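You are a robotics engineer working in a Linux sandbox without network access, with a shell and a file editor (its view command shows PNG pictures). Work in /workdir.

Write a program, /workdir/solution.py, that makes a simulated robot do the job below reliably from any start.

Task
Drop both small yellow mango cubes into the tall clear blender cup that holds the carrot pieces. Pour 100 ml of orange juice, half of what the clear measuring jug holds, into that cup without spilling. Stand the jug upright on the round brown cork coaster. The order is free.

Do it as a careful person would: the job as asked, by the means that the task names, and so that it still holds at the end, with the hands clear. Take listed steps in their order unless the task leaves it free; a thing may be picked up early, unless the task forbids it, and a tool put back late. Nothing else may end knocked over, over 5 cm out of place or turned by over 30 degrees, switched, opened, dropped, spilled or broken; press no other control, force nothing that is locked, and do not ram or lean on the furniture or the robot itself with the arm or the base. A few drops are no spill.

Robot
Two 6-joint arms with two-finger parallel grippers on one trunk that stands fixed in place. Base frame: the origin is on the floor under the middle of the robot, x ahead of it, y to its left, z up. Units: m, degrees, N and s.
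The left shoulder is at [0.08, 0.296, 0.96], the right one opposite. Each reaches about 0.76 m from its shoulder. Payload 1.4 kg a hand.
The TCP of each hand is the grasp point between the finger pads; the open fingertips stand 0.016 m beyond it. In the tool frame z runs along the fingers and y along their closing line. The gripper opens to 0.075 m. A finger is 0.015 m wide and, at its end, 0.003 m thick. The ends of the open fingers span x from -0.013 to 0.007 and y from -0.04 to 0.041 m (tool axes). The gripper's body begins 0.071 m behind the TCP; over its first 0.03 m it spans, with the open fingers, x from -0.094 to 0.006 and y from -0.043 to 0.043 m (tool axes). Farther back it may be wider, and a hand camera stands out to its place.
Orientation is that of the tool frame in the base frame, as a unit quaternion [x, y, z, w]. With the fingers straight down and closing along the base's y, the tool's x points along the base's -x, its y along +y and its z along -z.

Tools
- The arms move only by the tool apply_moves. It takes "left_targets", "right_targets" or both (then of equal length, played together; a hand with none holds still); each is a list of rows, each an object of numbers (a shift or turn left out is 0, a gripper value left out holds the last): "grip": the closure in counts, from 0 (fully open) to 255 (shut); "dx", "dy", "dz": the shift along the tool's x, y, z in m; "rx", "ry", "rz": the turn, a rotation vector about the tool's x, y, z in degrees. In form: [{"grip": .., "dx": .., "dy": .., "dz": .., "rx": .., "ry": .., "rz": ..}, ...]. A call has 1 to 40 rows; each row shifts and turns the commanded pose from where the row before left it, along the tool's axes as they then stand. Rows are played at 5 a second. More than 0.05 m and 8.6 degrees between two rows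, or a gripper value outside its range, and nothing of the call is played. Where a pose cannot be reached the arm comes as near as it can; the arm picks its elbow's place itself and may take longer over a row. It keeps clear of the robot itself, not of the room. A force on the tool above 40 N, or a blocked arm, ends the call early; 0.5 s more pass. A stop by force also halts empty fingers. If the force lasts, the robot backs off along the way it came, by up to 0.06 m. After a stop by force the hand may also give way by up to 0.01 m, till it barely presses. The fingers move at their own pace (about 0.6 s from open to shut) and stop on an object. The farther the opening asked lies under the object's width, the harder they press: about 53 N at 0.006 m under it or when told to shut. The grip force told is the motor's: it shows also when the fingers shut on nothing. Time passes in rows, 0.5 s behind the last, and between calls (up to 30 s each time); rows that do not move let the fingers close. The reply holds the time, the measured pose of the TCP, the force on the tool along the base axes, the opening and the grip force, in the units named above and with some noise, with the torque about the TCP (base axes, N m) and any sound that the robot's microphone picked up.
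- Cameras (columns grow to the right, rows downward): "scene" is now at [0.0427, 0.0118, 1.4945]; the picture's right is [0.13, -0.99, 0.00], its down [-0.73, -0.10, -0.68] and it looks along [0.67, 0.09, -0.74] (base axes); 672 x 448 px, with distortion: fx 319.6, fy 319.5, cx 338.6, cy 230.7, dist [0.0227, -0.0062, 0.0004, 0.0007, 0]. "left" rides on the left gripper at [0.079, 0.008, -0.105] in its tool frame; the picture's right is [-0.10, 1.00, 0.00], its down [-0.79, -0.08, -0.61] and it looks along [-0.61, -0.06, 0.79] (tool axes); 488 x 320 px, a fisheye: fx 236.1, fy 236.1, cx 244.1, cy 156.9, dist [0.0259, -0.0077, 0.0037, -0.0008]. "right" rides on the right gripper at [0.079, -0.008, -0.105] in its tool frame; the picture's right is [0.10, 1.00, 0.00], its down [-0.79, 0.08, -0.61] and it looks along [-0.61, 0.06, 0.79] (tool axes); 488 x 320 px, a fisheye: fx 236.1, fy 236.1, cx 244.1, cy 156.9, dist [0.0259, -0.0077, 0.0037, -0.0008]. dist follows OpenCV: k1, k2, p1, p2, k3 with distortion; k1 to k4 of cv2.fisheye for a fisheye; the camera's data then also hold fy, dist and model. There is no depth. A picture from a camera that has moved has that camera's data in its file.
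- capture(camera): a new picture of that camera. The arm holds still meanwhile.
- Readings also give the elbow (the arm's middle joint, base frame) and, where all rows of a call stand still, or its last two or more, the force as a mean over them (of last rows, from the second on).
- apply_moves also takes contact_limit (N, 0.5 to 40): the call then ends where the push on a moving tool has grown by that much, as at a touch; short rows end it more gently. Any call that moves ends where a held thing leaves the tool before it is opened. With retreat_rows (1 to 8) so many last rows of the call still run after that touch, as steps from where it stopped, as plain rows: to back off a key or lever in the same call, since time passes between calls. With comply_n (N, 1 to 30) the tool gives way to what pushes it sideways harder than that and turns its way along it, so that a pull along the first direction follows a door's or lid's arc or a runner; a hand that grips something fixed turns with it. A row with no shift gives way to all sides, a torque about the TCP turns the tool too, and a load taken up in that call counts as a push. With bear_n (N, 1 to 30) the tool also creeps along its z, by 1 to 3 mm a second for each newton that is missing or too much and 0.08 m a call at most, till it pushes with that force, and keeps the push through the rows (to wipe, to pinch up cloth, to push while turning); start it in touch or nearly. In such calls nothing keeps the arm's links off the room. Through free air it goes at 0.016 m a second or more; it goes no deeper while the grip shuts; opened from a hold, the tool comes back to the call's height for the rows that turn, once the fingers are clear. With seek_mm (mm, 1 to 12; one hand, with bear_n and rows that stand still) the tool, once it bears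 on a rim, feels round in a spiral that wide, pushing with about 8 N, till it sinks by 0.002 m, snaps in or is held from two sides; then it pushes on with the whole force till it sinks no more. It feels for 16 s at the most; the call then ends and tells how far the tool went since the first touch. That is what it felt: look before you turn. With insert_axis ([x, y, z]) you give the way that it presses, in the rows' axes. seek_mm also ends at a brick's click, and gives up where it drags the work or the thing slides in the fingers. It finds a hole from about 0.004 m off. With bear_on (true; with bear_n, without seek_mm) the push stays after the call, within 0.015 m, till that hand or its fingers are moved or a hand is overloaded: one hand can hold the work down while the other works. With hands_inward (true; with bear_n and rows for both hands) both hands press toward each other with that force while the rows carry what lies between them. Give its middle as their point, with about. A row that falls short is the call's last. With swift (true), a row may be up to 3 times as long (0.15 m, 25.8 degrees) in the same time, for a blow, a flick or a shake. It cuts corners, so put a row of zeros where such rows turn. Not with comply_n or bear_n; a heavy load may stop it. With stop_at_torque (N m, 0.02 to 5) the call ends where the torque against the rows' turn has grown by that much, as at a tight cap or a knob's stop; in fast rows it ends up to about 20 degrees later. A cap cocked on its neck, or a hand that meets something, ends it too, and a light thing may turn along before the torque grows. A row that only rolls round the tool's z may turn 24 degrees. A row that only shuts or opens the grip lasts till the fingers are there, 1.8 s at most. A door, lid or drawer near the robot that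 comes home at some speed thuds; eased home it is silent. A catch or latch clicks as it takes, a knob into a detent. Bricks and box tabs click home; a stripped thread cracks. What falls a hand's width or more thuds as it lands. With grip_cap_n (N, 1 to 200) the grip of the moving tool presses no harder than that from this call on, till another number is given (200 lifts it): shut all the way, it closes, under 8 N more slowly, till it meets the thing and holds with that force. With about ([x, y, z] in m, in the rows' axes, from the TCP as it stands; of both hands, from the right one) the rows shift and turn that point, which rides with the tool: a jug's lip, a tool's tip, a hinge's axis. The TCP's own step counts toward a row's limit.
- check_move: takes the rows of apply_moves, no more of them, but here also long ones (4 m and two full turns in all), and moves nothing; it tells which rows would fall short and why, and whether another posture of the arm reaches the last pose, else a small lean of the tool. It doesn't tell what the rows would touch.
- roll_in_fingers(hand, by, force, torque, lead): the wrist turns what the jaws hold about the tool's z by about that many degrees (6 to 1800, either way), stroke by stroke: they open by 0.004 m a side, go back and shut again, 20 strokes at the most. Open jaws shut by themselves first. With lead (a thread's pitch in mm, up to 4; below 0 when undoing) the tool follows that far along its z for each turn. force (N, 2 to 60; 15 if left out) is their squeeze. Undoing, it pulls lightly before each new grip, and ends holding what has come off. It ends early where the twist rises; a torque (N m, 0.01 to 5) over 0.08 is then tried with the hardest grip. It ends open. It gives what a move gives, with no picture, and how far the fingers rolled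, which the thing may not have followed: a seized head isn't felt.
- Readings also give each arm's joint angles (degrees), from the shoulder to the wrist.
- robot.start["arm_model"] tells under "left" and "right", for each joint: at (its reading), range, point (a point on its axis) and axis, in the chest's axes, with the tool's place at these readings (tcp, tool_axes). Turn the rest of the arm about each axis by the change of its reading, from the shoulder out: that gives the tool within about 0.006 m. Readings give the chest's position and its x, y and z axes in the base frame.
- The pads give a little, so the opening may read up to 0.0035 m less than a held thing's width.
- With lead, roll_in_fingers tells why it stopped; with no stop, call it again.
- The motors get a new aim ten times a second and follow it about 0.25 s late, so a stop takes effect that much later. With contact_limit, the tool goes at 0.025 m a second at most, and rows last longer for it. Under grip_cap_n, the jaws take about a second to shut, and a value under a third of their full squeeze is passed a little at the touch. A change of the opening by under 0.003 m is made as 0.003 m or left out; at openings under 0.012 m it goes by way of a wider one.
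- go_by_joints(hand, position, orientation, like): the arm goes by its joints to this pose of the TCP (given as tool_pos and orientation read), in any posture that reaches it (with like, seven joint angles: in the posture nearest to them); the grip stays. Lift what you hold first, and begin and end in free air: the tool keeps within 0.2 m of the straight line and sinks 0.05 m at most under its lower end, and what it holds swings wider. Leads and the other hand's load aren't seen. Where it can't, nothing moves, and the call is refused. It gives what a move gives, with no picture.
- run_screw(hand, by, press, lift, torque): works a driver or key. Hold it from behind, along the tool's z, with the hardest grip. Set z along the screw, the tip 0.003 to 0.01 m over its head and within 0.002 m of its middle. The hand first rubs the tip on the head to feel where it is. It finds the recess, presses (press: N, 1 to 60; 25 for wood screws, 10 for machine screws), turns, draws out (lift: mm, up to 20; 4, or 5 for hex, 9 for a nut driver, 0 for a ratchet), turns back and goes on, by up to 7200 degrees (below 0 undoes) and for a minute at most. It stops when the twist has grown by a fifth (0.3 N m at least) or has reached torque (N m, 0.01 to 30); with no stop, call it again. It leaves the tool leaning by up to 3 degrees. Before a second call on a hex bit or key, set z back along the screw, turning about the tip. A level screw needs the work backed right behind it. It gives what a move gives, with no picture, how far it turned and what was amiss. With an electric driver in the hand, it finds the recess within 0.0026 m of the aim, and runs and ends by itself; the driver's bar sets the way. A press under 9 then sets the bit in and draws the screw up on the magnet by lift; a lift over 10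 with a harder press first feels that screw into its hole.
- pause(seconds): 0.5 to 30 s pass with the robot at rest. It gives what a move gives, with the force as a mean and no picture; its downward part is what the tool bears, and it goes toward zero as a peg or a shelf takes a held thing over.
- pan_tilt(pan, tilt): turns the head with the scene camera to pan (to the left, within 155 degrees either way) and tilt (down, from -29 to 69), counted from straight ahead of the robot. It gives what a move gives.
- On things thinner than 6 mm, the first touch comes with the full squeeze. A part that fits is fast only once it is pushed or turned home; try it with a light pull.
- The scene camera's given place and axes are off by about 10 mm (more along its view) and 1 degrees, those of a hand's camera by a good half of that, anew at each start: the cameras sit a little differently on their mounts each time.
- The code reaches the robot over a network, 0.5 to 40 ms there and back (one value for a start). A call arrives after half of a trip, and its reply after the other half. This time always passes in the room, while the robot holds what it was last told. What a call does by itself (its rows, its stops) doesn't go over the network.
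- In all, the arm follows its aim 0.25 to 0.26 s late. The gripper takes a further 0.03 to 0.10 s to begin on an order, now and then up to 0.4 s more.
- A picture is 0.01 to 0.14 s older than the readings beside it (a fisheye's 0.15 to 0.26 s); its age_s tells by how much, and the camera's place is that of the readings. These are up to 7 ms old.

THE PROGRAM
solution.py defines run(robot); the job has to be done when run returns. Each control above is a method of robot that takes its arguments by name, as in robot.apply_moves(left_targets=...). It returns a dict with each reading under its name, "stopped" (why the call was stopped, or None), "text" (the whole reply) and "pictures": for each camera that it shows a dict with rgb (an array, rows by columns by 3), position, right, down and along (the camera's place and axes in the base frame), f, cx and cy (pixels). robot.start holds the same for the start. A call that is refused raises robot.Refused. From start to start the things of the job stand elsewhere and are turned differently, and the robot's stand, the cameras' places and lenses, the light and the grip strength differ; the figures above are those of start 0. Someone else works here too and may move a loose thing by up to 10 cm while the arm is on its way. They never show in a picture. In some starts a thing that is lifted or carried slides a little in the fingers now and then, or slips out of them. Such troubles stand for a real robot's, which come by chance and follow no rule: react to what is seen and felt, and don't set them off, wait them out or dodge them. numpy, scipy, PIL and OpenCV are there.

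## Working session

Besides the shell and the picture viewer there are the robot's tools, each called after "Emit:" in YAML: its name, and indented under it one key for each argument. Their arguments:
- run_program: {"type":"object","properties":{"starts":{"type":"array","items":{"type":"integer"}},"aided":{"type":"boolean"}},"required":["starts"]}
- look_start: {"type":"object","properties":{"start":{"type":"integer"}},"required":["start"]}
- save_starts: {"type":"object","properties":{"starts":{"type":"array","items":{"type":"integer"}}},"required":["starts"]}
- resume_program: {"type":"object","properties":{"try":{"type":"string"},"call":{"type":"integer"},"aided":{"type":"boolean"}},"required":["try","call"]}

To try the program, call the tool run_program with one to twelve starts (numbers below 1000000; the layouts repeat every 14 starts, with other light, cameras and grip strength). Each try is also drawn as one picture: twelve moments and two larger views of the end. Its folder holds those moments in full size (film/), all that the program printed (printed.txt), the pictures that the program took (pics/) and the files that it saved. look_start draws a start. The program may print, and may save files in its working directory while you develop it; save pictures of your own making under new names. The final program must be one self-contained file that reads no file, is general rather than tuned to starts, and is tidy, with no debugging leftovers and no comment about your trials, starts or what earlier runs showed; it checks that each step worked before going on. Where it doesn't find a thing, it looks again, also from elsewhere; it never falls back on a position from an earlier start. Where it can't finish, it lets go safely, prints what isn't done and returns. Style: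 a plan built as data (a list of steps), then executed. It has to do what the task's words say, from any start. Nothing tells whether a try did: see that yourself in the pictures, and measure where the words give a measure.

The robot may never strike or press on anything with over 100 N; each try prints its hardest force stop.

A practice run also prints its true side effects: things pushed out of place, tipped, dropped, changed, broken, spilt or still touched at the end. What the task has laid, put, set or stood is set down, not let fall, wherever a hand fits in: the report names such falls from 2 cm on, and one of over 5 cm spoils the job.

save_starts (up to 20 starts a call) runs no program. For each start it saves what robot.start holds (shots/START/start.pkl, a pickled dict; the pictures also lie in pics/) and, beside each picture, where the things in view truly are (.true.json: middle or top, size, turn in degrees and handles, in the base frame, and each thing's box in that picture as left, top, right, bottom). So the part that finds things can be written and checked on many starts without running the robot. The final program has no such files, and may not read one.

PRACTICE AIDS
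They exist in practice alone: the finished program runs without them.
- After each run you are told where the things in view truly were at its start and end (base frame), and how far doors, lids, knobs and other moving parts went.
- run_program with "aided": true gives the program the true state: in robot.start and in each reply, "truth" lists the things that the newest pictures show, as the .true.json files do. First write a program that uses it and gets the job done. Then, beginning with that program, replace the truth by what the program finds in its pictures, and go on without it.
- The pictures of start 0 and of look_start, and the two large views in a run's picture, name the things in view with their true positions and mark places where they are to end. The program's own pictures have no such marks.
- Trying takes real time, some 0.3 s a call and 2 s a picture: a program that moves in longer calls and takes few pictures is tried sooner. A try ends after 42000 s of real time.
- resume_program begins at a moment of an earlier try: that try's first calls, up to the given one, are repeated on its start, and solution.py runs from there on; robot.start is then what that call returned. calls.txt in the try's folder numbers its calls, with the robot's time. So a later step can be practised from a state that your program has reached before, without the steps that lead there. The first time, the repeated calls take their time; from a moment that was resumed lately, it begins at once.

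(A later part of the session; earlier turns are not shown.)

```bash
cd /workdir; cat solution.py | sed -n 520,900p
```

```text
        rim, marks = (points @ R.transpose(0, 2, 1) + origin[:, None] for points in (RIM, MARKS))
        over, under = (view.pixels(rim + k * R[:, None, :, 2]) for k in (.0007 * soft, -.0007 * soft))
        step = sum(np.tanh((sample(image, over) - sample(image, under)) / size)
                   for image, size in ((blur(light, .7 * soft), .06), (blur(view.tint, .7 * soft), .008)))
        step = step * (1 - sample(view.hidden, over)) * (1 - sample(view.hidden, under))
        loose = np.maximum(((grip - origin) * R[:, :, 2]).sum(1) - JUG_H - over_rim, 0)
        return step.mean(1) + mark_contrast(view, marks, R[:, None, :, 2]).mean(1) - 100 * loose

    crowd = np.r_[dice.normal(size=(1500, 7)), .25 * dice.normal(size=(300, 7))]
    for soft in np.maximum(np.geomspace(5, .7, 32), 1.2):
        best = crowd[np.argsort(.006 * (crowd ** 2).sum(1) - rate(crowd, soft))[:30]]
        a, b, c = best[dice.integers(30, size=(3, 220))]
        crowd = np.r_[best, a + .5 * (b - c) + .01 * dice.normal(size=a.shape)]
    (R,), (origin,) = poses(best[:1])
    return pose(R, origin), rate(best[:1], 1.2)[0]


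def measure_juice(view, jug, ml):
    """From the outline of the juice in a held jug: the ml, how far the jug is off its place, and the share seen."""
    middle = put(jug, .05 * UP)

    def moved(x):
        R = rot(x[4:])
        return pose(R @ jug[:3, :3], middle + x[1:4] + R @ (jug[:3, 3] - middle))

    def shape(x):
        return put(moved(x), juice_points(x[0], moved(x)[2, :3]))

    orange = blur(view.rgb[..., 0] - view.rgb[..., 2], .6) / 150
    x, seen = fit_outline([(view, orange)], shape, [juice_level(ml, jug[2, :3])] + [0] * 6,
                          np.repeat([.02, .004, .008], [1, 3, 3]), (14, 7, 3, 2.5))
    return juice_ml(x[0], moved(x)[2, :3]), x[1:4], seen


def fit_cup(views, guess, reaches=(8, 4, 2.5)):
    sights = [(v, np.clip(blur(v.tint, .7), 0, .06)) for v in views]
    x, seen = fit_outline(sights, lambda y: CUP_POINTS * [y[2], y[2], 1] + at(y, TABLE), at(guess, 1),
                          [.04] * 3, reaches, .004)
    return x[:2], seen


def find_cup(view):
    """The middle of the purple-tinted cup with carrot in its foot, or None."""
    purple = ((view.tint > .018) & (view.hidden == 0)).astype(np.float32)
    glass = purple * (view.warm < .2)
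    carrot = ((view.tint > .05) & (view.warm > .4)).astype(np.float32)
    score = disc_mean(view.plan(carrot, TABLE + .04), .024) * disc_mean(view.plan(purple, TABLE + .01), .024)
    score *= disc_mean(view.plan(glass, TABLE + .15), .04)
    score *= 1 - disc_mean(view.plan(purple, TABLE + .01), .06, .04)
    fits = [fit_cup([view], p) for p in summits(score - .05, 3, .08)]
    return next((x for x, seen in fits if seen > .4), None)


def mango_coloured(view):
    return ndimage.binary_opening((view.tint < -.07) & (view.warm > .5), np.ones((2, 2)))


def yellow_blobs(view):
    """Patches of mango colour: the direction to each one's middle, and the angle that it spans."""
    r, g, b = np.moveaxis(view.rgb, 2, 0)
    yellow, blobs = mango_coloured(view), []
    for outline in cv2.findContours(yellow.astype(np.uint8), cv2.RETR_EXTERNAL, cv2.CHAIN_APPROX_SIMPLE)[0]:
        patch = cv2.fillConvexPoly(np.zeros(yellow.shape, np.uint8), cv2.convexHull(outline), 1) > 0
        own = patch & yellow
        if own.sum() >= max(12, .7 * patch.sum()) and np.median((g - b)[own] / np.maximum(r - b, 1)[own]) < .76:
            middle = np.argwhere(patch).mean(0)[::-1]
            ray, right, down = view.rays([middle, middle + [1, 0], middle + [0, 1]])
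            blobs.append((view.T[:3, :3] @ ray, np.sqrt(patch.sum() * norm(np.cross(right - ray, down - ray)))))
    return blobs


def find_cubes(view):
    """The middles of cube-sized patches, taken to lie as high as the board; the likeliest first."""
    eye, found = view.T[:3, 3], []
    for ray, angle in yellow_blobs(view):
        far = (BOARD + CUBE / 2 - eye[2]) / min(ray[2], -1e-3)
        if .6 < angle * far / CUBE < 1.6 and IN_REACH[cell(eye + far * ray)]:
            found.append((abs(angle * far - 1.1 * CUBE), eye + far * ray))
    return [p for _, p in sorted(found, key=lambda item: item[0])]


def sight_cube(view, guess, within):
    """The planes (normal, offset) through the camera that graze a cube-sized yellow patch near a guess, or None."""
    _, g, b = np.moveaxis(blur(view.rgb, .6), 2, 0)
    yellow = np.minimum((g - b) / (g + b + 20), .45) * (view.tint < .1)
    mask = ndimage.binary_opening((yellow > .29) & (view.tint < .05), np.ones((3, 3)))
    scale = view.f[0] / norm(guess - view.T[:3, 3])
    size, uv = CUBE * scale * CELL, np.moveaxis(np.indices(mask.shape)[::-1], 0, -1)
    score = disc_mean(mask, .55 * size) - disc_mean(mask, 1.1 * size, .75 * size)
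    score *= norm(uv - view.pixels(guess), axis=-1) < within * scale
    if score.max() < .5:
        return None
    middle = uv.reshape(-1, 2)[score.argmax()]
    patches = ndimage.label(mask & (norm(uv - middle, axis=-1) < .8 * CUBE * scale))[0]
    edge = find_edges(view, yellow, uv[patches == np.bincount(patches[patches > 0]).argmax()], 3, .015)[0]
    if len(edge) < 40:
        return None
    out = toward(np.arange(0, 360, 7.5))[:, :2]
    edge, along = edge[(edge @ out.T).argmax(0)], out[:, ::-1] * [-1, 1]
    normals = np.cross(view.rays(edge + along), view.rays(edge - along)) @ view.T[:3, :3].T
    normals /= norm(normals, axis=1)[:, None]
    return np.c_[normals, normals @ view.T[:3, 3]]


def fit_block(planes, eye, guess):
    """The pose of the piece that these planes graze and that lies on the ray from eye to guess, or None."""
    faces = np.eye(3), spin([0, 1, 0], 112), spin([0, 1, 0], -112), spin([1, 0, 0], 96), spin([1, 0, 0], -96)
    stands = np.array([spin(UP, yaw) @ R for R in faces for yaw in range(0, 360, 5)])
    corners, ray = BLOCK @ stands.transpose(0, 2, 1), (guess - eye) / norm(guess - eye)
    across, low = np.eye(3) - np.outer(ray, ray), corners[..., 2].min(1) - ROUNDING
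    rows = np.r_[np.c_[planes[:, :3], np.ones(len(planes))], np.c_[across, np.zeros(3)], [[0, 0, 0, 1], [0, 0, 1, 0]]]
    offsets = np.c_[planes[:, 3] - (corners @ planes[:, :3].T).max(1),
                    np.tile([*across @ eye, ROUNDING], (len(low), 1))]
    weight, rest = np.r_[np.ones(len(planes)), 2.5, 2.5, 2.5, 3, .1], BOARD
    for _ in range(3):
        wanted = np.c_[offsets, rest - low]
        fits = wanted * weight @ np.linalg.pinv(rows * weight[:, None]).T
        off = np.abs(wanted - fits @ rows.T)[:, :len(planes)]
        best = (np.minimum(off, .0015).mean(1) * np.where(stands[:, 2, 2] > .9, 1, 1.2)).argmin()
        foot = fits[best, 2] + low[best]
        rest = min((TABLE, BOARD), key=lambda z: abs(z - foot))
        weight[:len(planes)], weight[-1] = 1 / np.hypot(1, off[best] / .0015), 3 if abs(rest - foot) < .007 else .1
    middle = fits[best, :3]
    miss = off[best].mean() + .1 * norm(across @ (middle - eye))
    return pose(stands[best], middle) if miss < .0016 and TABLE < middle[2] < TABLE + .08 else None


def cell(X):
    """The plan's indices of points."""
    ij = np.round((X[..., :2] - GRID[0, 0, :2]) / CELL).astype(int)
    return tuple(np.moveaxis(np.clip(ij, 0, np.array(GRID.shape[:2]) - 1), -1, 0))


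# ---------------------------------------------------------------- the arms

HAND = np.array([[-.002, .02, .002, .012], [-.002, -.02, .002, .012], [-.017, .028, -.03, .024],
                 [-.017, -.028, -.03, .024], [-.02, .03, -.068, .03], [-.02, -.03, -.068, .03],
                 [-.068, .03, -.07, .03], [-.068, -.03, -.07, .03], [-.044, 0, -.115, .045],
                 [-.044, 0, -.166, .05], [-.1, 0, -.166, .04], [.035, 0, -.125, .015],
                 [.087, 0, -.115, .026]])       # balls (x, y, z, r) round fingers, wrist and, last, the camera
PINCH = .046                        # the opening with which the fingers come down round a mango cube
EDGES = [np.linspace(a, b, 8) for y in (PINCH / 2, CUBE / 2) for a, b in (
    ([.003, y, .016], [.0065, y + .028, -.062]), ([0, y, .012], [-.083, y, -.071]),
    ([-.094, 0, -.071], [-.094, .043, -.071]), ([-.094, .043, -.071], [.0065, y + .028, -.062]))]
SLIM_HAND = np.r_[[[x, side * y, z, 0] for x, y, z in np.concatenate(EDGES) for side in (1, -1)],
                  HAND[8:] + [0, 0, 0, .008]]   # the same, with the very edges of the fingers and the gripper's body
TIP = np.array([.006, 0, .016])     # the lowest point of the fingers when they point down and ahead
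JUG_BALLS = np.array([[0, 0, .055, .055], [0, 0, .105, .064], [.088, 0, .05, .02], [.088, 0, .11, .02],
                      [-.058, 0, .135, .014]])
GIVE = np.radians([0, 2.2, 3.8, 17, 17, 15])    # how far each joint yields to the full jug, per metre of lever
ROOM, CLEAR = 4, .025                           # degrees kept from joint limits, metres kept from things


class Arm:
    """One arm: takes poses in the map's frame and allows for how far it truly lies from its readings."""

    def __init__(self, job, side):
        self.job, self.side, self.kin = job, side, Kinematics(job.reading, side)
        self.sign = 1 if side == 'left' else -1
        self.command = self.goal = self.read()
        self.mount = self.told_mount = inv(self.command) @ View(job.reading['pictures'][side]).told
        self.bias = np.zeros(12)        # six joint offsets, then a shift and a turn of the tool
        self.doubt = np.diag(np.repeat([.035, .008, .012], [6, 3, 3]) ** 2)
        self.cube = None                # the tool pose at which it took the cube that it holds
        self.jug = None                 # the jug's pose in the tool frame while this hand has it
        self.load = 0.                  # the weight that it bears, in full jugs
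        self.trim = np.zeros(6)         # what steering has added to the joints' aims
        self.home = pose(aim(-10 * self.sign, 56), [.24, .47 * self.sign, 1.11])

    def sense(self, name):
        return np.array(self.job.reading[f'{self.side}_{name}'])

    def read(self):
        return pose(Rotation.from_quat(self.sense('orientation')).as_matrix(), self.sense('tool_pos'))

    def _effect(self, T):
        return np.c_[self.kin.jacobian(T), np.eye(6)]

    def where(self):
        T = self.read()
        return nudged(T, self._effect(T) @ self.bias)

    def as_read(self, T):
        return nudged(T, -self._effect(nudged(T, -self._effect(T) @ self.bias)) @ self.bias)

    def is_home(self):
        return norm(gap(self.where(), self.home)[:3]) < .04

    def snap(self):
        view = View(self.job.robot.capture(camera=self.side)['pictures'][self.side])
        view.read = view.told @ inv(self.told_mount)
        return view

    def place(self, view):
        """Give a picture of this hand its true pose, as far as the map shows it."""
        view.told = view.read @ self.mount
        view.T = nudged(view.read, self._effect(view.read) @ self.bias) @ self.mount
        return self.job.map.locate(view)

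    def learn(self, view):
        """Update the bias from a located picture (a Kalman step)."""
        H = self._effect(view.read)
        P = self.doubt + np.diag(np.repeat([.007, .001, .002], [6, 3, 3]) ** 2)
        gain = P @ H.T @ inv(H @ P @ H.T + np.diag(np.repeat([.0003, .001], 3) ** 2))
        self.bias = self.bias + gain @ (gap(view.T @ inv(self.mount), view.read) - H @ self.bias)
        self.doubt = P - gain @ H @ P

    def look(self):
        view = self.snap()
        if self.place(view):
            self.learn(view)
        return view

    def _send(self, rows, aims, **options):
        """Play rows that lead through these aims, and keep track of the command if they end early."""
        reply = self.job.reading = self.job.robot.apply_moves(**{f'{self.side}_targets': rows}, **options)
        short = re.search(r'row (\d+):.*?short by ([\d.]+) m and ([\d.]+)', reply['text'])
        self.command, now = aims[-1], self.read()
        if reply['stopped']:
            self.command = now
        elif short:
            T = aims[int(short[1]) - 1]
            self.command = pose((now if float(short[3]) else T)[:3, :3], (now if float(short[2]) else T)[:3, 3])
        else:
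            return
        self.goal, self.trim = self.where(), np.zeros(6)
        raise Trouble(reply['stopped'] or f'the {self.side} arm fell short')

    def _aim_for(self, T):
        """The command that brings the tool to T, against the sag under its load."""
        T = self.as_read(T)
        q = self.kin.solve(T)[0] + self.trim
        if self.load:
            lever = T[:3, :3] @ put(self.jug, .045 * UP)
            q = q + self.load * GIVE * (self.kin.jacobian(T).T @ np.r_[UP, np.cross(lever, UP)])
        q[2] = max(q[2], np.radians(9) - self.kin.crook)
        return self.kin.tool(np.clip(q, self.kin.low + .01, self.kin.high - .01))

    def follow(self, poses, step=.03, turn=7., rest=0):
        """Go through these poses in straight lines, easing in and out, by at most step and turn a row."""
        path = np.concatenate([line(A, B) for A, B in zip([self.goal] + list(poses), poses)])
        aims = [self.command] + [self._aim_for(T) for T in path]
        hops = np.array([gap(B, A) for A, B in zip(aims, aims[1:])])
        run = np.r_[0, np.cumsum(np.maximum(norm(hops[:, :3], axis=1) / step,
                                            np.degrees(norm(hops[:, 3:], axis=1)) / turn) + 1e-9)]
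        count = int(run[-1]) + 3
        pace = np.minimum(np.minimum(np.arange(count), np.arange(count)[::-1]) + 1, 3)
        places = np.interp(np.cumsum(pace) / pace.sum() * run[-1], run, np.arange(len(run))) * (1 - 1e-9)
        aims = [nudged(aims[int(k)], hops[int(k)] * (k % 1)) for k in np.r_[places, [places[-1]] * rest]]
        steps = [gap(inv(A) @ B, np.eye(4)) for A, B in zip([self.command] + aims, aims)]
        rows = [dict(zip(('dx', 'dy', 'dz', 'rx', 'ry', 'rz'), np.r_[d[:3], np.degrees(d[3:])].tolist()))
                for d in steps]
        for i in range(0, len(rows), 40):
            self._send(rows[i:i + 40], aims[i:i + 40])
        self.goal = path[-1]

    def steer(self, gain):
        """Add to the joints' aims a share of what they lag behind the goal."""
        most = .024 + .04 * self.load
        lag = self.kin.solve(self.as_read(self.goal))[0] - self.kin.solve(self.read())[0]
        self.trim = np.clip(self.trim + gain * lag, -most, most)

    def settle(self, T, within=.0018):
        """Go to T, and push on against the joints' friction and sag until the tool is there."""
        self.follow([T], .01, 3)
        for _ in range(3):
            off = gap(self.as_read(T), self.read())
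            if norm(off[:3]) < within and norm(off[3:]) < 7 * within:
                break
            self.steer(.9)
            self.follow([T], .01, 3)

    def grip(self, opening, force=200, via=()):
        """Bring the fingers to an opening, by way of others if given; returns the opening that they reach."""
        if via or not opening or abs(self.sense('opening') - opening) > .004:
            rows = [{'grip': round(255 * (1 - width / .075))} for width in (*via, opening)] + [{'dz': 0.}]
            with suppress(Trouble):
                self._send(rows, [self.command] * len(rows), grip_cap_n=force)
        if opening and self.sense('opening') < opening - .006:
            raise Trouble(f'the {self.side} fingers did not open')
        return float(self.sense('opening'))

    def pinch(self):
        """Close on something soft in short, ever tighter strokes, as a long one may overrun the force cap."""
        for opening in np.arange(.0278, .0125, -.0012):
            self.grip(opening, 2, [opening + .005])
            if self.sense('finger_force') > 1.5:
                break

    def pinches(self):
        """Whether something soft is between the fingers; they close up first if they feel nothing."""
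        return (self.sense('opening') if self.sense('finger_force') > .4 else self.grip(0, 2)) > .008

    def shut(self):
        """Close the empty fingers, so that they hide less of the camera's view."""
        if self.sense('opening') > .003:
            self.grip(0, 10)

    def balls(self, T, jug=None, hand=HAND):
        """Balls round the hand, what it holds and the forearm, at tool poses: their middles and radii."""
        own = hand if jug is None else np.r_[hand, np.c_[put(jug, JUG_BALLS[:, :3]), JUG_BALLS[:, 3]]]
        middles = own[:, :3] @ np.swapaxes(T[..., :3, :3], -1, -2) + T[..., None, :3, 3]
        return np.concatenate([middles, self.kin.forearm(self.kin.solve(T)[0])], -2), np.r_[own[:, 3], [.05] * 4]

    def room(self, T):
        """The degrees left to the nearest joint limit at tool poses."""
        T = np.array(T)
        T[..., :3, 3] -= self.bias[6:9]
        T[..., :3, :3] = rot(-self.bias[9:]) @ T[..., :3, :3]
        return self.kin.solve(T, self.bias[:6])[1]

    def stand_off(self, T, away, high):
        """A pose so far behind and above T, with the fingers raised as far as the arm's reach demands."""
        ahead = bearing(T[:3, 2])
        poses = np.array([pose(spin(toward(ahead - 90), up) @ T[:3, :3], T[:3, 3] + high * UP - away * toward(ahead))
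                          for up in range(30)])
        return poses[np.minimum(self.room(poses), ROOM + 1).argmax()]

    def clearance(self, T, jug=None):
        other = self.job.other(self)
        balls = self.balls(T, jug)
        return np.minimum(self.job.clearance(*balls), balls_apart(*balls, *other.balls(other.where(), other.jug)))

    def route(self, goal):
        """The poses of a short clear way to the goal (A* over a lattice); a held jug stays upright."""
        nodes = [self.goal, goal]
        for T, back, rise in itertools.product(nodes[:2], (0, .05, .12), (0, .04, .1)):
            nodes.append(shifted(T, rise * UP - back * toward(bearing(T[:3, 2]))))
        for swing, far, z in itertools.product(range(-75, 76, 15), (.28, .38, .48, .56), (1.02, 1.07, 1.125, 1.18)):
            turns = [aim(swing, 20), aim(swing, 45)] if self.jug is None else \
                [spin(UP, swing + off - bearing(goal[:3, 2])) @ goal[:3, :3] for off in (-30, 0, 30)]
            nodes += [pose(R, at(self.kin.base + far * toward(swing), z)) for R in turns]
        nodes = np.array(nodes)
        room, clear = self.room(nodes), self.clearance(nodes, self.jug)

        def allowed(poses):
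            """Near the two ends, as little leeway will do as they have themselves."""
            away = norm(poses[:, None, :3, 3] - nodes[:2, :3, 3], axis=-1)
            need = np.minimum(CLEAR, (clear[:2] - .004 + .2 * away).min(1))
            return (self.room(poses) > min(ROOM, *room[:2] - 1)) & (self.clearance(poses, self.jug) > need)

        def length(a, b):
            d = gap(nodes[a], nodes[b])
            return norm(d[:3]) + .1 * norm(d[3:]) + .03

        usable, done, queue = np.flatnonzero(allowed(nodes)), set(), [(0, 0, [0])]
        while queue:
            _, spent, way = heapq.heappop(queue)
            if way[-1] in done or len(way) > 1 and not allowed(line(nodes[way[-2]], nodes[way[-1]])).all():
                continue
            if way[-1] == 1:
                return nodes[way[1:]]
            done.add(way[-1])
            for i in set(usable) - done:
                cost = spent + length(way[-1], i)
                heapq.heappush(queue, (cost + (i != 1) * length(i, 1), cost, way + [i]))
        raise Trouble(f'the {self.side} arm has no clear way')

    def travel(self, goal):
        self.trim = np.zeros(6)
        self.follow(self.route(goal), *((.03, 7) if self.jug is None else (.018, 5)))

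    def carry(self, jug):
        self.travel(jug @ inv(self.jug))


def balls_apart(middles, radii, others, their_radii):
    """The least gap between each set of balls and one other set."""
    return (norm(middles[..., None, :] - others, axis=-1) - radii[:, None] - their_radii).min((-1, -2))


# ---------------------------------------------------------------- ways to hold and tip the jug

def rim_grasp(azimuth, side):
    """The tool's pose in the jug's frame, pinching the wall so far round from the handle (side 1: jug on the right)."""
    return pose(spin(toward(azimuth + 90), 2.2) @ aim(azimuth - 82 * side, 30), .0575 * toward(azimuth) + .133 * UP)


def tipped_jug(cup, way, tilt):
    """The jug's pose, tipped toward a heading; its lip comes over the cup as its wall clears the cup's rim."""
    R = spin(toward(way + 90), tilt) @ spin(UP, way + 180)
```

```bash
cd /workdir; cat solution.py | sed -n 900,1290p
```

```text
    R = spin(toward(way + 90), tilt) @ spin(UP, way + 180)
    back, high = (np.interp(tilt, [0, 30, 50, 68], v) for v in ([.08, .054, .027, .022], [.02, .036, .023, .009]))
    return pose(R, at(cup, TABLE + CUP_H + high) - back * toward(way) - R @ LIP)


def standing(place, yaw, z=TABLE):
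    return pose(spin(UP, yaw), at(place, z))


def tilt_of(jug):
    return np.degrees(np.arccos(min(jug[2, 2], 1)))


def weight(ml):
    """The weight of the jug with this much juice, in full jugs."""
    return .38 + .62 * ml / 200


def brim_tilt(ml):
    """The tilt at which this much juice just reaches the lip."""
    return 71.4 - (ml - 100) / ML_PER_DEGREE


GRASPS = [(azimuth * way, side) for azimuth in (27, 36, 45, 65, 85, 105, 125) for way in (1, -1) for side in (1, -1)]
TILTS = 0, 15, 30, 42, 54, 66, 78
ML_PER_DEGREE = 11.8
HOVER = .027 * UP


# ---------------------------------------------------------------- the job

class Job:
    def __init__(self, robot):
        self.robot, self.reading = robot, robot.start
        self.arms = [Arm(self, 'left'), Arm(self, 'right')]
        self.map = self.counter = self.clutter = None
        self.cup = self.cup_view = self.coaster = self.juice = self.handle = None
        self.floor = np.full(GRID.shape[:2], TABLE)
        self.foot = TABLE       # the height that the jug stands at
        self.dropped = 0        # cubes let go over the cup
        self.slipped = False    # whether a cube has left the fingers by itself
        self.tried = []         # places at which a cube was sought
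        self.regrips = 0        # holds on the jug that were given up as too shallow
        self.full = None        # ml seen in the jug before the pour
        self.poured = 0.        # ml
        self.way = None         # the heading that the jug is tipped toward, while it is

    def other(self, arm):
        return self.arms[arm is self.arms[0]]

    def holder(self):
        return next((arm for arm in self.arms if arm.jug is not None), None)

    def held_ml(self):
        return juice_ml(self.juice[2])

    def clearance(self, middles, radii, with_jug=True, with_counter=True):
        """The least gap from each set of balls to the counter, the trunk, the cup and the standing jug."""
        posts = [((0, 0), .11, 1.6)]
        if self.cup is not None:
            r = np.interp(middles[..., 2] + radii - TABLE, [0, .06, .15, .17], [.028, .041, .043, CUP_R + .002])
            posts.append((self.cup, r, TABLE + CUP_H))
        if with_jug and self.juice is not None and self.holder() is None:
            place, top = self.juice[:2], self.foot + JUG_H
            if self.handle is None:
                posts.append((place, .108, top))
            else:
                posts += [(place + out * toward(self.handle)[:2], r, top)
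                          for out, r in ((0, .061), (.085, .025), (-.05, .02))]
        least = np.where(with_counter & (middles[..., 0] > .2), middles[..., 2] - self.floor[cell(middles)], 1)
        for place, r, top in posts:
            out, over = norm(middles[..., :2] - place, axis=-1) - r, middles[..., 2] - top
            least = np.minimum(least, np.where((out > 0) & (over > 0), np.hypot(out, over), np.maximum(out, over)))
        return (least - radii).min(-1)

    # ------------------------------------------------------------ looking

    def calibrate(self):
        """Draw both arms back, make the map, and find where the cameras and hands truly are."""
        shots = []
        for arm in self.arms:
            y, views = arm.goal[1, 3], [arm.snap()]
            arm.follow([pose(aim(0, 78), [min(arm.goal[0, 3], .27), y, 1.04]),
                        pose(aim(-15 * arm.sign, 62), [.25, .33 * arm.sign, 1.09])])
            views.append(arm.snap())
            arm.follow([arm.home])
            views.append(arm.snap())
            arm.mount = find_mount(views, arm.told_mount, float(arm.sense('opening')))
            shots += [(arm, view) for view in views]
        self.robot.pan_tilt(pan=0, tilt=48)
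        self.map = Map(View(self.robot.capture(camera='scene')['pictures']['scene']))
        shots = [(arm, view) for arm, view in shots if arm.place(view)]
        if len({arm.side for arm, _ in shots}) < 2:
            raise Trouble("a hand camera's pictures don't match the counter")
        self.map.level([view for _, view in shots])
        for arm, view in shots:
            arm.learn(view)
            arm.goal = arm.where()
        flat = np.concatenate([hit(self.map.view.T, view.ties[1]) for _, view in shots])
        hull = cv2.convexHull(np.stack(cell(flat)[::-1], -1).astype(np.int32))
        self.counter = cv2.fillConvexPoly(np.zeros(GRID.shape[:2], np.uint8), hull, 1) > 0

    def calibrated(self):
        return self.counter is not None

    def overview(self):
        view = View(self.robot.capture(camera='scene')['pictures']['scene'])
        view.T = view.told @ inv(self.map.view.told) @ self.map.view.T
        if norm(gap(view.told, self.map.view.told)) > .002:
            self.map.locate(view)
        return view

    def viewpoints(self):
        """Pictures of the counter: from the head, and then, for as long as more are asked for, from elsewhere."""
        yield self.overview()
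        for arm in self.arms:
            if arm.jug is None:
                yield arm.look()
                with suppress(Trouble):
                    arm.travel(pose(aim(-25 * arm.sign, 52), [.34, .26 * arm.sign, 1.14]))
                    view = arm.look()
                    arm.travel(arm.home)
                    yield view
        for pan in 25, -25:
            self.robot.pan_tilt(pan=pan, tilt=50)
            view = self.overview()
            self.robot.pan_tilt(pan=0, tilt=48)
            yield view

    def seek(self, name, finder, first=None):
        """What the finder finds, and in which view."""
        for view in itertools.chain([first] if first else [], self.viewpoints()):
            found = finder(view)
            if found is not None:
                return found, view
        raise Missing(f'{name} is not to be seen')

    def park(self, but=None):
        for arm in self.arms:
            if arm is not but and arm.jug is None and not arm.is_home():
                arm.travel(arm.home)

    def parked(self):
        return all(arm.is_home() for arm in self.arms)

    def survey(self):
        """With the hands drawn back, find the cup, the jug, the coaster, and what else lies about."""
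        self.park()
        view = self.overview()
        if not self.cup_is_unmoved([view]):
            self.cup, self.cup_view = self.seek('the blender cup', find_cup, view)
        juice, juice_view = self.seek('the jug', lambda v: find_discs(v, self.juice)[0], view)
        coaster = find_discs(view)[1]
        if coaster is not None and norm(coaster - juice[:2]) > .03:
            self.coaster = coaster
        elif self.coaster is not None and norm(self.coaster - juice[:2]) > .1:
            self.coaster = None
        on_coaster = self.coaster is not None and norm(self.coaster - juice[:2]) < .045
        self.foot = TABLE + COASTER_H * on_coaster
        eye = juice_view.T[:3, 3]
        juice[:2] += (eye - juice)[:2] * (self.foot - TABLE) / (eye[2] - TABLE)
        if self.juice is None or norm(juice[:2] - self.juice[:2]) > .01:
            self.handle = None
        self.juice = juice
        things = ndimage.binary_opening(view.plan(np.abs(view.warm)) > .25, np.ones((5, 5)))
        things &= norm(GRID[..., :2] - 1.03 * juice[:2], axis=-1) > .085
        if self.coaster is not None:
            things &= norm(GRID[..., :2] - self.coaster, axis=-1) > .063
        self.clutter = CELL * ndimage.distance_transform_edt(~things)
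        self.floor = np.where(self.clutter < .055, TABLE + .05, TABLE)
        return view

    def check_coaster(self):
        """Bring the coaster's place up to date, though the jug may hide part of it; True if it has hardly moved."""
        known = self.coaster

        def coaster_in(view):
            if known is not None:
                place, seen = fit_coaster([view], known, (3, 2.5))
                if seen > .3 and norm(place - known) < .005:
                    return known
            return find_discs(view)[1]

        self.coaster = self.seek('the coaster', coaster_in)[0]
        return known is not None and norm(self.coaster - known) < .005

    def cup_is_unmoved(self, views):
        """Whether any of these pictures shows the cup where it was; its place is refined by those that do."""
        if self.cup is None:
            return False
        fits = [fit_cup([view], self.cup, (8, 4, 2.5) if view.fisheye else (3, 2.5)) for view in views]
        good = [view for view, (place, seen) in zip(views, fits) if seen > .25 and norm(place - self.cup) < .012]
        if good:
            self.cup = fit_cup([self.cup_view] + good, self.cup)[0]
        return bool(good)

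    # ------------------------------------------------------------ the mango cubes

    def is_other_fruit(self, place):
        """Whether the map's picture shows something yellow at this place, though both cubes were elsewhere."""
        first = self.map.view
        around = first.pixels(np.r_[ring(.01, 0), ring(.025, 0)] + place)
        elsewhere = max(self.dropped, sum(norm(place - p) > .03 for p in find_cubes(first)))
        return elsewhere >= 2 and sample(mango_coloured(first).astype(np.float32), around).mean() > .05

    def tries_at(self, place):
        return sum(norm(place - p) < .004 for p in self.tried)

    def loose_cubes(self, view):
        """The cubes that a picture shows outside the cup and the juice, the least tried first."""
        hulls = [cv2.convexHull(view.pixels(X).astype(np.float32))
                 for X in (CUP_POINTS + at(self.cup, TABLE), standing_juice(self.juice, self.foot))]
        cubes = [p for p in find_cubes(view)
                 if all(cv2.pointPolygonTest(hull, view.pixels(p).tolist(), False) < 0 for hull in hulls)
                 and not (view.fisheye and self.is_other_fruit(p))]
        patience = 3 if self.dropped < 2 or self.slipped else 1
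        return [p for p in sorted(cubes, key=self.tries_at) if self.tries_at(p) < patience]

    def over_cup(self, arm, high):
        """The steepest tool pose that an arm can hold this high over the cup's mouth, or None."""
        heading = bearing(self.cup - arm.kin.base[:2])
        for pitch, off in itertools.product(range(45, -15, -5), (0, 20, -20)):
            low, top = (pose(aim(heading + off, pitch), at(self.cup, TABLE + CUP_H + z)) for z in (.025, .055))
            if arm.room([low, top]).min() > ROOM and arm.clearance(top) > .02:
                return shifted(low, (high - .025) * UP)
        return None

    def cube_grasp(self, block, arms, aligned=True):
        """The arm and tool pose that pinch a piece most steeply, most clearly and most squarely on its faces."""
        middle, options = block[:3, 3], []
        tip = at(middle, max(put(block, BLOCK)[:, 2].min() - ROUNDING, TABLE) + .005)
        headings, pitches = np.array(list(itertools.product(range(-100, 101, 5), range(32, 63, 2)))).T
        tools = np.array([pose(R, tip + at(.002 * R[:, 2], 0) - R @ TIP) for R in map(aim, headings, pitches)])
        askew = np.degrees(np.arccos(np.minimum(np.abs(tools[:, :3, 1] @ block[:3, :3]), 1)))
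        askew = (askew * [1.5, 1, 1] + [14, 0, 8]).min(1)       # the ends of the ridge hold better than its slopes
        for arm in arms:
            if self.over_cup(arm, .03) is None:
                continue
            room, (middles, radii) = arm.room(tools), arm.balls(tools, hand=SLIM_HAND)
            camera = middles[:, len(SLIM_HAND) - 1]
            over = camera[:, 2] - np.where(self.clutter[cell(camera)] > .022, TABLE, BOARD) - .024
            clear = self.clearance(middles, radii, with_counter=False)
            merit = .6 * pitches + 1000 * np.minimum(over, .015) + np.minimum(room, 12)
            merit += np.interp(clear, [-.003, .008, .02, .04], [-90, -35, -15, 0])
            merit -= .1 * np.abs(headings - bearing(middle - arm.kin.base)) + aligned * (.5 * askew + .04 * askew ** 2)
            merit[(room < ROOM) | (clear < -.003) | (over < 0)] = -np.inf
            if np.isfinite(merit.max()):
                options.append((merit.max(), arm, tools[merit.argmax()]))
        if not options:
            raise Trouble('a mango cube lies out of reach')
        return max(options, key=lambda option: option[0])[1:]

    def pick_cube(self, cube, eye):
        """Take the cube that was seen from eye at about this place; each new try first looks from higher up."""
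        tries = self.tries_at(cube)
        self.tried.append(cube)
        arm, grasp = self.cube_grasp(pose(np.eye(3), cube), self.arms, aligned=False)
        arm.grip(PINCH)
        arm.travel(arm.stand_off(grasp, .045, .085 + .025 * tries))
        planes = sight_cube(arm.look(), cube, .04)
        block = None if planes is None else fit_block(planes, eye, cube)
        if block is None:
            raise Trouble('the mango cube is not where it seemed to be')
        arm, grasp = self.cube_grasp(block, self.arms)
        self.park(but=arm)
        arm.grip(PINCH)
        arm.travel(arm.stand_off(grasp, .01, .045))
        arm.settle(arm.stand_off(grasp, .003, .022), .004)
        more = sight_cube(arm.look(), block[:3, 3], .01)
        if more is None and not tries:
            raise Trouble('the mango cube does not show before the fingers')
        closer = None if more is None else fit_block(np.r_[planes, more], eye, cube)
        if closer is not None:      # glare on a face can spoil the outline
            grasp = shifted(grasp, closer[:3, 3] - block[:3, 3])
        arm.settle(grasp)
        arm.pinch()
        arm.follow([arm.stand_off(grasp, .005, .03), arm.stand_off(grasp, .015, .05)], .012)
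        if not arm.pinches():
            raise Trouble('the fingers did not get the mango cube')
        arm.cube = grasp

    def drop_cube(self):
        view = self.survey()
        if all(arm.cube is None for arm in self.arms):
            cube, view = self.seek('a mango cube', lambda v: next(iter(self.loose_cubes(v)), None), view)
            self.pick_cube(cube, view.T[:3, 3])
        arm = next(arm for arm in self.arms if arm.cube is not None)
        above = self.over_cup(arm, .055)
        if above is None:
            self.put_cube_back(arm)
            raise Trouble(f"the blender cup is out of the {arm.side} arm's reach")
        beside = shifted(above, [-.06, .09 * np.sign(arm.cube[1, 3] - self.cup[1]), 0])     # over bare counter
        if arm.room(beside) > ROOM and arm.clearance(beside) > CLEAR:
            arm.travel(beside)
        arm.travel(above)
        if not self.cup_is_unmoved([arm.look(), self.overview()]):
            raise Trouble('the blender cup has moved')
        arm.settle(pose(above[:3, :3], at(self.cup, TABLE + CUP_H + .027)), .004)
        if not arm.pinches():
            raise Trouble('the mango cube slipped out on the way')
        arm.grip(PINCH)
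        arm.cube = None
        self.dropped += 1
        arm.follow([above], .015)

    def put_cube_back(self, arm):
        arm.travel(arm.stand_off(arm.cube, .01, .045))
        arm.follow([shifted(arm.cube, .004 * UP)], .01)
        arm.grip(PINCH)
        arm.follow([arm.stand_off(arm.cube, .01, .05)], .015)
        arm.cube = None

    def cubes_are_in(self):
        if self.dropped < 2 or any(arm.cube is not None for arm in self.arms):
            return False
        views = itertools.chain([self.survey()], self.viewpoints() if self.slipped else [])
        return not any(map(self.loose_cubes, views))

    # ------------------------------------------------------------ choosing how to move the jug

    def ease(self, arm, grasp, jugs):
        """How easily an arm can take or leave the jug at these poses: 1 is well, under 0 not at all."""
        tools = np.array(jugs) @ grasp
        high = tools.copy()
        high[..., 2, 3] += .045
        room = np.minimum(arm.room(tools), arm.room(high))
        bent = np.degrees(np.abs(arm.kin.solve(tools)[0][..., 4]))
        clear = self.clearance(*arm.balls(tools), with_jug=False)
        return np.minimum.reduce([(room - ROOM) / 15, (clear - .012) / .03, (70 - bent) / 25, np.ones(room.shape)])

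    def free_stands(self, places, z):
        """The jug's poses at these places that keep its handle off the cup."""
        jugs = np.array([standing(p, yaw, z) for p in places for yaw in range(0, 360, 10)])
        balls = JUG_BALLS[:, :3] @ np.swapaxes(jugs[:, :3, :3], 1, 2) + jugs[:, None, :3, 3]
        off_cup = norm(balls[..., :2] - self.cup, axis=-1) - JUG_BALLS[:, 3] - CUP_R
        return jugs[(off_cup[:, 2] > .03) & (off_cup[:, 4] > .012) & (self.clutter[cell(balls[:, 2])] > .01)]

    def spare_stands(self):
        inland = CELL * ndimage.distance_transform_edt(np.pad(self.counter, 1))[1:-1, 1:-1]
        free = (inland > .08) & (self.clutter > .075) & (norm(GRID[..., :2] - self.cup, axis=-1) > .135)
        free &= (GRID[..., 0] < .65) & (np.abs(GRID[..., 1]) < .42)
        if self.coaster is not None:
            free &= norm(GRID[..., :2] - self.coaster, axis=-1) > .115
        return self.free_stands(GRID[::14, ::14][free[::14, ::14]], TABLE)

    def watch_pose(self, arm, grasp, way, least):
        """Where the other hand best sees the juice from the side during the pour: a merit and the tool pose."""
        helper = self.other(arm)
        jugs = np.array([tipped_jug(self.cup, way, tilt) for tilt in TILTS])
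        deep = put(jugs[-2], [-.04, 0, .01])
        side, far, off = np.array(list(itertools.product(range(-90, 91, 10), (.24, .3, .36), (-30, -15, 0, 15, 30)))).T
        eyes = at(deep, TABLE + CUP_H - .005) - far[:, None] * toward(side)
        turns = [aim(heading, 24) for heading in side + off]
        tools = np.array([pose(R, eye - R @ helper.mount[:3, 3]) for R, eye in zip(turns, eyes)])
        beside = np.abs(toward(side + 90)[:, :2] @ (self.cup - deep[:2]))
        merit = np.minimum(beside, .12) / .06 - 1 - 2 * (far - .24) - np.abs(off) / 150
        merit[(helper.room(tools) < ROOM + 4) | (self.clearance(*helper.balls(tools), with_jug=False) < .03)] = -1
        theirs, their_radii = arm.balls(jugs @ grasp, inv(grasp))
        for i in np.argsort(-merit):
            if merit[i] > least and balls_apart(theirs, their_radii, *helper.balls(tools[i])).min() > .04:
                return merit[i], tools[i]
        return -1, None

    def pour_way(self, arm, grasp, least=0.):
        """The best heading to tip the jug toward: its ease, the heading, and the watching hand's pose."""
        ways = np.arange(-180, 180, 6)
        jugs = np.array([[tipped_jug(self.cup, way, tilt) for tilt in TILTS] for way in ways])
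        ease = np.minimum((arm.room(jugs @ grasp).min(1) - ROOM - 4) / 15, 1)
        ease[self.clearance(*arm.balls(jugs @ grasp), with_jug=False).min(1) < .02 * (1 + least)] = -1
        best = least, None, None
        for i in np.flatnonzero(ease > least):
            merit, watch = self.watch_pose(arm, grasp, ways[i], least)
            if min(merit, ease[i]) > best[0]:
                best = min(merit, ease[i]), ways[i], watch
        return best

    def plan_lifts(self, pour, held=None):
        """The fewest and easiest lifts that get the juice poured (if asked) and the jug onto the coaster.

        Returns the first of them: the arm, its grasp, whether it pours, and the poses that it may leave the jug in.
        """
        holds = [(arm, rim_grasp(*g), abs(g[0]) < 50) for arm in self.arms for g in GRASPS]
        if held:
            holds.append((held, inv(held.jug), False))
        spare, last = self.spare_stands(), self.free_stands([self.coaster], TABLE + COASTER_H)

        def price(ease):
            return np.where(ease > 0, .8 * (1 - ease) ** 2, np.inf)

        def prices(jugs):
            return np.array([price(self.ease(arm, grasp, jugs)) for arm, grasp, _ in holds])
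```

```bash
cd /workdir; cat solution.py | sed -n 1290,1611p
```

```text
            return np.array([price(self.ease(arm, grasp, jugs)) for arm, grasp, _ in holds])

        via = prices(spare) + 2 * np.maximum(.19 - norm(spare[:, :2, 3] - self.cup, axis=1), 0)
        leave, stands = np.c_[via, prices(last)], np.r_[spare, last]
        tipping = np.array([price(np.array(self.pour_way(arm, grasp)[0])) if pour and fit else np.inf
                            for arm, grasp, fit in holds])
        after = np.r_[np.full(len(spare), np.inf), np.zeros(len(last))]     # the cost from each stand on, once poured
        before = np.full(len(stands), np.inf)
        for _ in range(3):
            emptied = (leave + after).min(1)
            filled = np.minimum((leave + before).min(1), tipping + emptied)
            after[:len(spare)] = (1 + via + emptied[:, None]).min(0)
            before[:len(spare)] = (1 + via + filled[:, None]).min(0)
        total = filled if pour else emptied
        if not held:
            total = total + prices([standing(self.juice, self.handle, self.foot)])[:, 0]
        i = len(holds) - 1 if held else total.argmin()
        if not np.isfinite(total[i]):
            raise Trouble('the jug cannot be brought to where it is needed')
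        pours = pour and tipping[i] + emptied[i] <= filled[i]
        cost = leave[i] + (before if pour and not pours else after)
        cost += .3 * norm(stands[:, :2, 3] - self.juice[:2], axis=1)
        cost += .001 * np.degrees(np.abs(holds[i][0].kin.solve(stands @ holds[i][1])[0][:, 4]))
        return holds[i][0], holds[i][1], pours, stands[cost.argmin()]

    # ------------------------------------------------------------ handling the jug

    def inspect_jug(self):
        """Look at the standing jug from nearby, till its place and the way its handle points are sure."""
        arms = sorted(self.arms, key=lambda a: norm(self.juice[:2] - a.kin.base[:2]))
        views = [self.overview()]
        for arm, back, round_by in itertools.product(arms, (.11, .03), (25, -25, 0, 50, -50)):
            heading = bearing(self.juice - arm.kin.base) + round_by
            poses = np.array([pose(aim(heading, pitch), at(self.juice, z) - (back + more) * toward(heading))
                              for z in (1.09, 1.12) for more in (0, .04) for pitch in (58, 52, 46, 40)])
            poses = poses[(arm.room(poses) > ROOM) & (self.clearance(*arm.balls(poses)) > CLEAR)]
            if not len(poses):
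                continue
            self.park(but=arm)
            arm.shut()
            arm.travel(poses[0])
            views.append(arm.look())
            juice, seen = fit_juice(views, self.juice, self.foot)
            if seen < .4 or fit_juice(views[-1:], juice, self.foot, [2.5])[1] < .25:
                raise Trouble('the jug is no longer where it was')
            handle, lead = find_handle(views, juice, self.foot)
            if len(views) > 2 and lead > .18:
                self.juice, self.handle = juice, handle
                return
        raise Trouble("the jug's handle is not to be made out")

    def see_held_jug(self, arm):
        """Bring the jug's pose in the fingers up to date; returns how far its foot has moved in them."""
        if arm.sense('opening') < .002:
            raise Trouble('the jug has left the fingers')
        view = arm.look()
        tool = view.T @ inv(arm.mount)
        jug, score = find_rim(view, tool @ arm.jug, tool[:3, 3], HELD)
        if score < .7:
            slid, its_score = find_rim(view, tool @ arm.jug, tool[:3, 3], 2.5 * HELD, .012)
            if its_score > max(score + .35, .8):
                jug, score = slid, its_score
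        if score < .35:
            raise Unclear('the jug is not to be made out in the fingers')
        before, arm.jug = arm.jug, inv(tool) @ jug
        return norm(gap(arm.jug, before)[:3])

    def jug_is_unmoved(self, views, if_hidden):
        for view in views:
            juice, seen = fit_juice([view], self.juice, self.foot, (4, 2.5))
            if seen > .3 and norm(juice - self.juice) < .007:
                return True
        return if_hidden and all(find_discs(view)[0] is None for view in views)

    def lift_jug(self, arm, grasp):
        jug = standing(self.juice, self.handle, self.foot)
        self.park(but=arm)
        arm.grip(.036)
        arm.travel(shifted(jug @ grasp, .05 * UP))
        arm.settle(shifted(jug @ grasp, .036 * UP), .004)
        found, score = find_rim(arm.look(), jug, put(jug, grasp[:3, 3]), STANDING)
        rim_is_there = score > .7 and norm(gap(found, jug)[:3]) < .008
        if not self.jug_is_unmoved([self.overview(), self.other(arm).look()], rim_is_there):
            raise Trouble('the jug is no longer where it was')
        arm.settle(shifted(jug @ grasp, .03 * UP), .003)
        arm.settle(shifted(jug @ grasp, .008 * UP), .003)
        arm.look()
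        arm.settle(jug @ grasp)
        if not .002 < arm.grip(0, 25) < .012:
            raise Trouble("the fingers did not get the jug's wall")
        arm.jug, arm.load = inv(arm.where()) @ jug, weight(self.held_ml())
        arm.follow([shifted(arm.goal, HOVER)], .01)
        self.see_held_jug(arm)

    def stand_jug(self, arm, stand):
        """Set down the jug that hangs over a stand, as it was last seen to sit in the fingers, and let go."""
        with suppress(Unclear):
            self.see_held_jug(arm)
        for _ in range(3):
            arm.settle(shifted(stand, .014 * UP) @ inv(arm.jug))
            with suppress(Unclear):
                if self.see_held_jug(arm) < .005:
                    break
        arm.settle(shifted(stand, .005 * UP) @ inv(arm.jug))
        down = shifted(stand, -.001 * UP) @ inv(arm.jug)
        with suppress(Trouble):
            arm.follow([down], .003)
        arm.load, arm.trim = 0., np.zeros(6)
        with suppress(Trouble):
            arm.follow([down], .006, 1.5)
        arm.grip(.036)
        arm.jug = None
        self.foot, self.handle, self.juice = stand[2, 3], bearing(stand[:3, 0]), at(stand[:3, 3], self.juice[2])
        arm.follow([shifted(down, .05 * UP)], .012)

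    def take_jug(self, pour):
        """Pick the jug up by a hold that serves for pouring, or for reaching the coaster; restand it as need be."""
        if self.holder():
            self.regroup()
        for _ in range(4):
            self.survey()
            if self.coaster is None:
                self.check_coaster()
            self.inspect_jug()
            arm, grasp, pours, stand = self.plan_lifts(pour)
            self.lift_jug(arm, grasp)
            if pours or not pour:
                return arm
            arm.carry(shifted(stand, HOVER))
            self.stand_jug(arm, stand)
        raise Trouble('no hold on the jug serves')

    def put_jug_away(self):
        """Take the jug to the coaster, or to a place on the counter from which the next lift gets it there."""
        arm = self.holder() or self.take_jug(False)
        for _ in range(3):
            stand = self.plan_lifts(False, arm)[3]
            arm.carry(shifted(stand, HOVER))
            if stand[2, 3] == TABLE or self.check_coaster():
                return self.stand_jug(arm, stand)
        raise Trouble('the coaster keeps moving')

    def jug_is_on_coaster(self):
        if self.holder():
            return False
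        self.survey()
        return self.coaster is not None and norm(self.juice[:2] - self.coaster) < .016

    # ------------------------------------------------------------ pouring

    def tip(self, arm, tilt, turn, rest=0):
        """Tip the jug to a tilt, by turn degrees a row: onward in steered stages, back raised against its sag."""
        start = tilt_of(arm.goal @ arm.jug)
        tilts = np.linspace(start, tilt, int(abs(tilt - start) / 5) + 2)[1:]
        poses = [tipped_jug(self.cup, self.way, t) @ inv(arm.jug) for t in tilts]
        if tilt < start:
            return arm.follow([shifted(T, .012 * UP) for T in poses], .012, turn, rest)
        for T in poses:
            arm.follow([T], .012, turn, rest * (T is poses[-1]))
            arm.steer(.6)

    def read_juice(self, arm, ml):
        """Measure the juice with the other hand's camera; returns how far the jug is off its place, None if unseen."""
        ml, off, seen = measure_juice(self.other(arm).look(), arm.where() @ arm.jug, ml)
        if seen < .5 or norm(off) > .015:
            return None
        self.juice[2], arm.load = juice_level(ml), weight(ml)
        return off

    def poise(self, arm):
        """Hold the jug tipped over the cup, just short of pouring, and measure what it holds."""
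        for _ in range(3):
            tilt = brim_tilt(self.held_ml()) - 8
            self.tip(arm, tilt, 2, 2)
            self.see_held_jug(arm)
            off = self.read_juice(arm, self.held_ml())
            if off is not None:
                arm.bias[6:9] += off
                self.tip(arm, tilt + 3, 1, 6)
                if self.read_juice(arm, self.held_ml()) is not None:
                    return
        raise Trouble('the juice in the tipped jug is not to be made out')

    def check_hold(self, arm):
        """A jug that hangs by the fingertips may swing as it pours, so ask for a new hold, a few times at most."""
        if self.regrips < 3 and (inv(arm.jug)[2, 3] > JUG_H - .005 or arm.sense('opening') < .0054):
            self.regrips += 1
            raise Trouble('the jug has slid down to the fingertips')

    def bring_jug_to_cup(self):
        arm = self.take_jug(True)
        helper = self.other(arm)
        _, way, watch = self.pour_way(arm, inv(arm.jug), -.3)
        if way is None:
            raise Trouble('the jug cannot be tipped over the cup from this hold')
        upright = tipped_jug(self.cup, way, 0)
        low = pose(upright[:3, :3], at(upright[:3, 3], TABLE) + HOVER - .01 * toward(way)) @ inv(arm.jug)
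        if arm.room(low) > ROOM and arm.clearance(low, arm.jug) > .02:
            arm.travel(low)
            self.see_held_jug(arm)
        self.check_hold(arm)
        arm.carry(upright)
        helper.shut()
        helper.travel(watch)
        self.way = way
        for tilt in 4, 35:
            self.tip(arm, tilt, 2.5)
            self.see_held_jug(arm)
            self.check_hold(arm)
            if not (self.cup_is_unmoved([helper.look()]) or self.cup_is_unmoved([self.overview()])):
                raise Trouble('the blender cup has moved')
        return arm

    def gone_ml(self):
        """What has left the jug; the camera's measure is scaled a little by its having held twice the dose."""
        return (self.full - self.held_ml()) * np.clip(2 * POUR_ML / self.full, .93, 1.07)

    def pour(self):
        """Tip the jug on by ever smaller steps, till the juice in it has gone down by the dose."""
        arm = self.bring_jug_to_cup()
        self.poise(arm)
        self.check_hold(arm)
        self.full = self.full or self.held_ml()
        self.poured = self.gone_ml()
        tilt = brim_tilt(self.full - POUR_ML) - 2.5
        while not self.juice_is_poured():
            if tilt > TILTS[-1]:
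                raise Trouble('the juice does not run as it should')
            self.tip(arm, tilt, .5, 8)
            off = self.read_juice(arm, self.held_ml() - .4 * (POUR_ML - self.gone_ml()))
            gone, sure = self.gone_ml(), off is not None and norm(off) < .008
            if gone > POUR_ML - 3 or not sure:
                self.poise(arm)
                self.poured = (gone + self.gone_ml()) / 2 if sure else self.gone_ml()
            tilt += np.clip(.45 * (POUR_ML + 2 - self.gone_ml()) / ML_PER_DEGREE, .3, 1.6)
        self.right_jug(arm)
        self.park()

    def right_jug(self, arm):
        if self.way is not None:
            self.tip(arm, 0, 3)
            self.way = None

    def juice_is_poured(self):
        return self.poured > POUR_ML - 8

    # ------------------------------------------------------------ after trouble

    def regroup(self):
        """Stand a held jug on the nearest free part of the counter, and get both hands clear."""
        for arm in self.arms:
            if arm.cube is not None and not arm.pinches():
                arm.cube, self.slipped = None, True
                self.dropped += int(norm(arm.where()[:2, 3] - self.cup) < CUP_R)
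            if arm.sense('opening') < .002:
                arm.jug, arm.load = None, 0.
            if arm.jug is None and arm.cube is None and arm.clearance(arm.where()) < CLEAR:
                with suppress(Trouble):
                    arm.grip(max(arm.sense('opening'), .036))
                    arm.follow([arm.stand_off(arm.goal, 0, .05)], .012)
        arm = self.holder()
        if arm:
            self.right_jug(arm)
            with suppress(Trouble):
                self.park()
            stands = self.spare_stands()
            away = norm((stands - arm.where() @ arm.jug)[:, :2, 3], axis=1)
            stand = stands[(np.minimum(self.ease(arm, inv(arm.jug), stands), .6) - away).argmax()]
            arm.carry(shifted(stand, HOVER))
            self.stand_jug(arm, stand)
        self.way = None
        self.park()

    def let_go(self):
        self.regroup()
        for arm in self.arms:
            if arm.cube is not None:
                self.put_cube_back(arm)
        self.park()


# ---------------------------------------------------------------- the plan

Step = namedtuple('Step', 'words act done tries')
PLAN = [
    Step('find where the cameras and hands truly are', Job.calibrate, Job.calibrated, 2),
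    Step('drop both mango cubes into the blender cup', Job.drop_cube, Job.cubes_are_in, 10),
    Step(f'pour {POUR_ML} ml of juice into the blender cup', Job.pour, Job.juice_is_poured, 10),
    Step('stand the jug on the coaster', Job.put_jug_away, Job.jug_is_on_coaster, 10),
    Step('draw the hands clear', Job.park, Job.parked, 2),
]


def run(robot):
    job = Job(robot)
    mishaps = Trouble, robot.Refused, ValueError, IndexError, cv2.error

    def works(step):
        """Try a step till it is done, its tries are used up, or two whole searches have found nothing."""
        vain_searches = 0
        for _ in range(step.tries):
            try:
                step.act(job)
            except mishaps as mishap:
                print(f'Trying to {step.words}: {mishap}.')
                vain_searches += isinstance(mishap, Missing)
                with suppress(*mishaps):
                    job.regroup()
            with suppress(*mishaps):
                if step.done(job):
                    return True
            if vain_searches > 1:
                break
        return False

    for step in PLAN:
        can_begin = job.calibrated() or step is PLAN[0]
        if not (can_begin and works(step)):
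            print(f'Not done: {step.words}.')
            with suppress(*mishaps):
                job.let_go()
    print(f'Cubes dropped: {job.dropped}. Juice poured, as seen in the jug: {job.poured:.0f} ml.')
```

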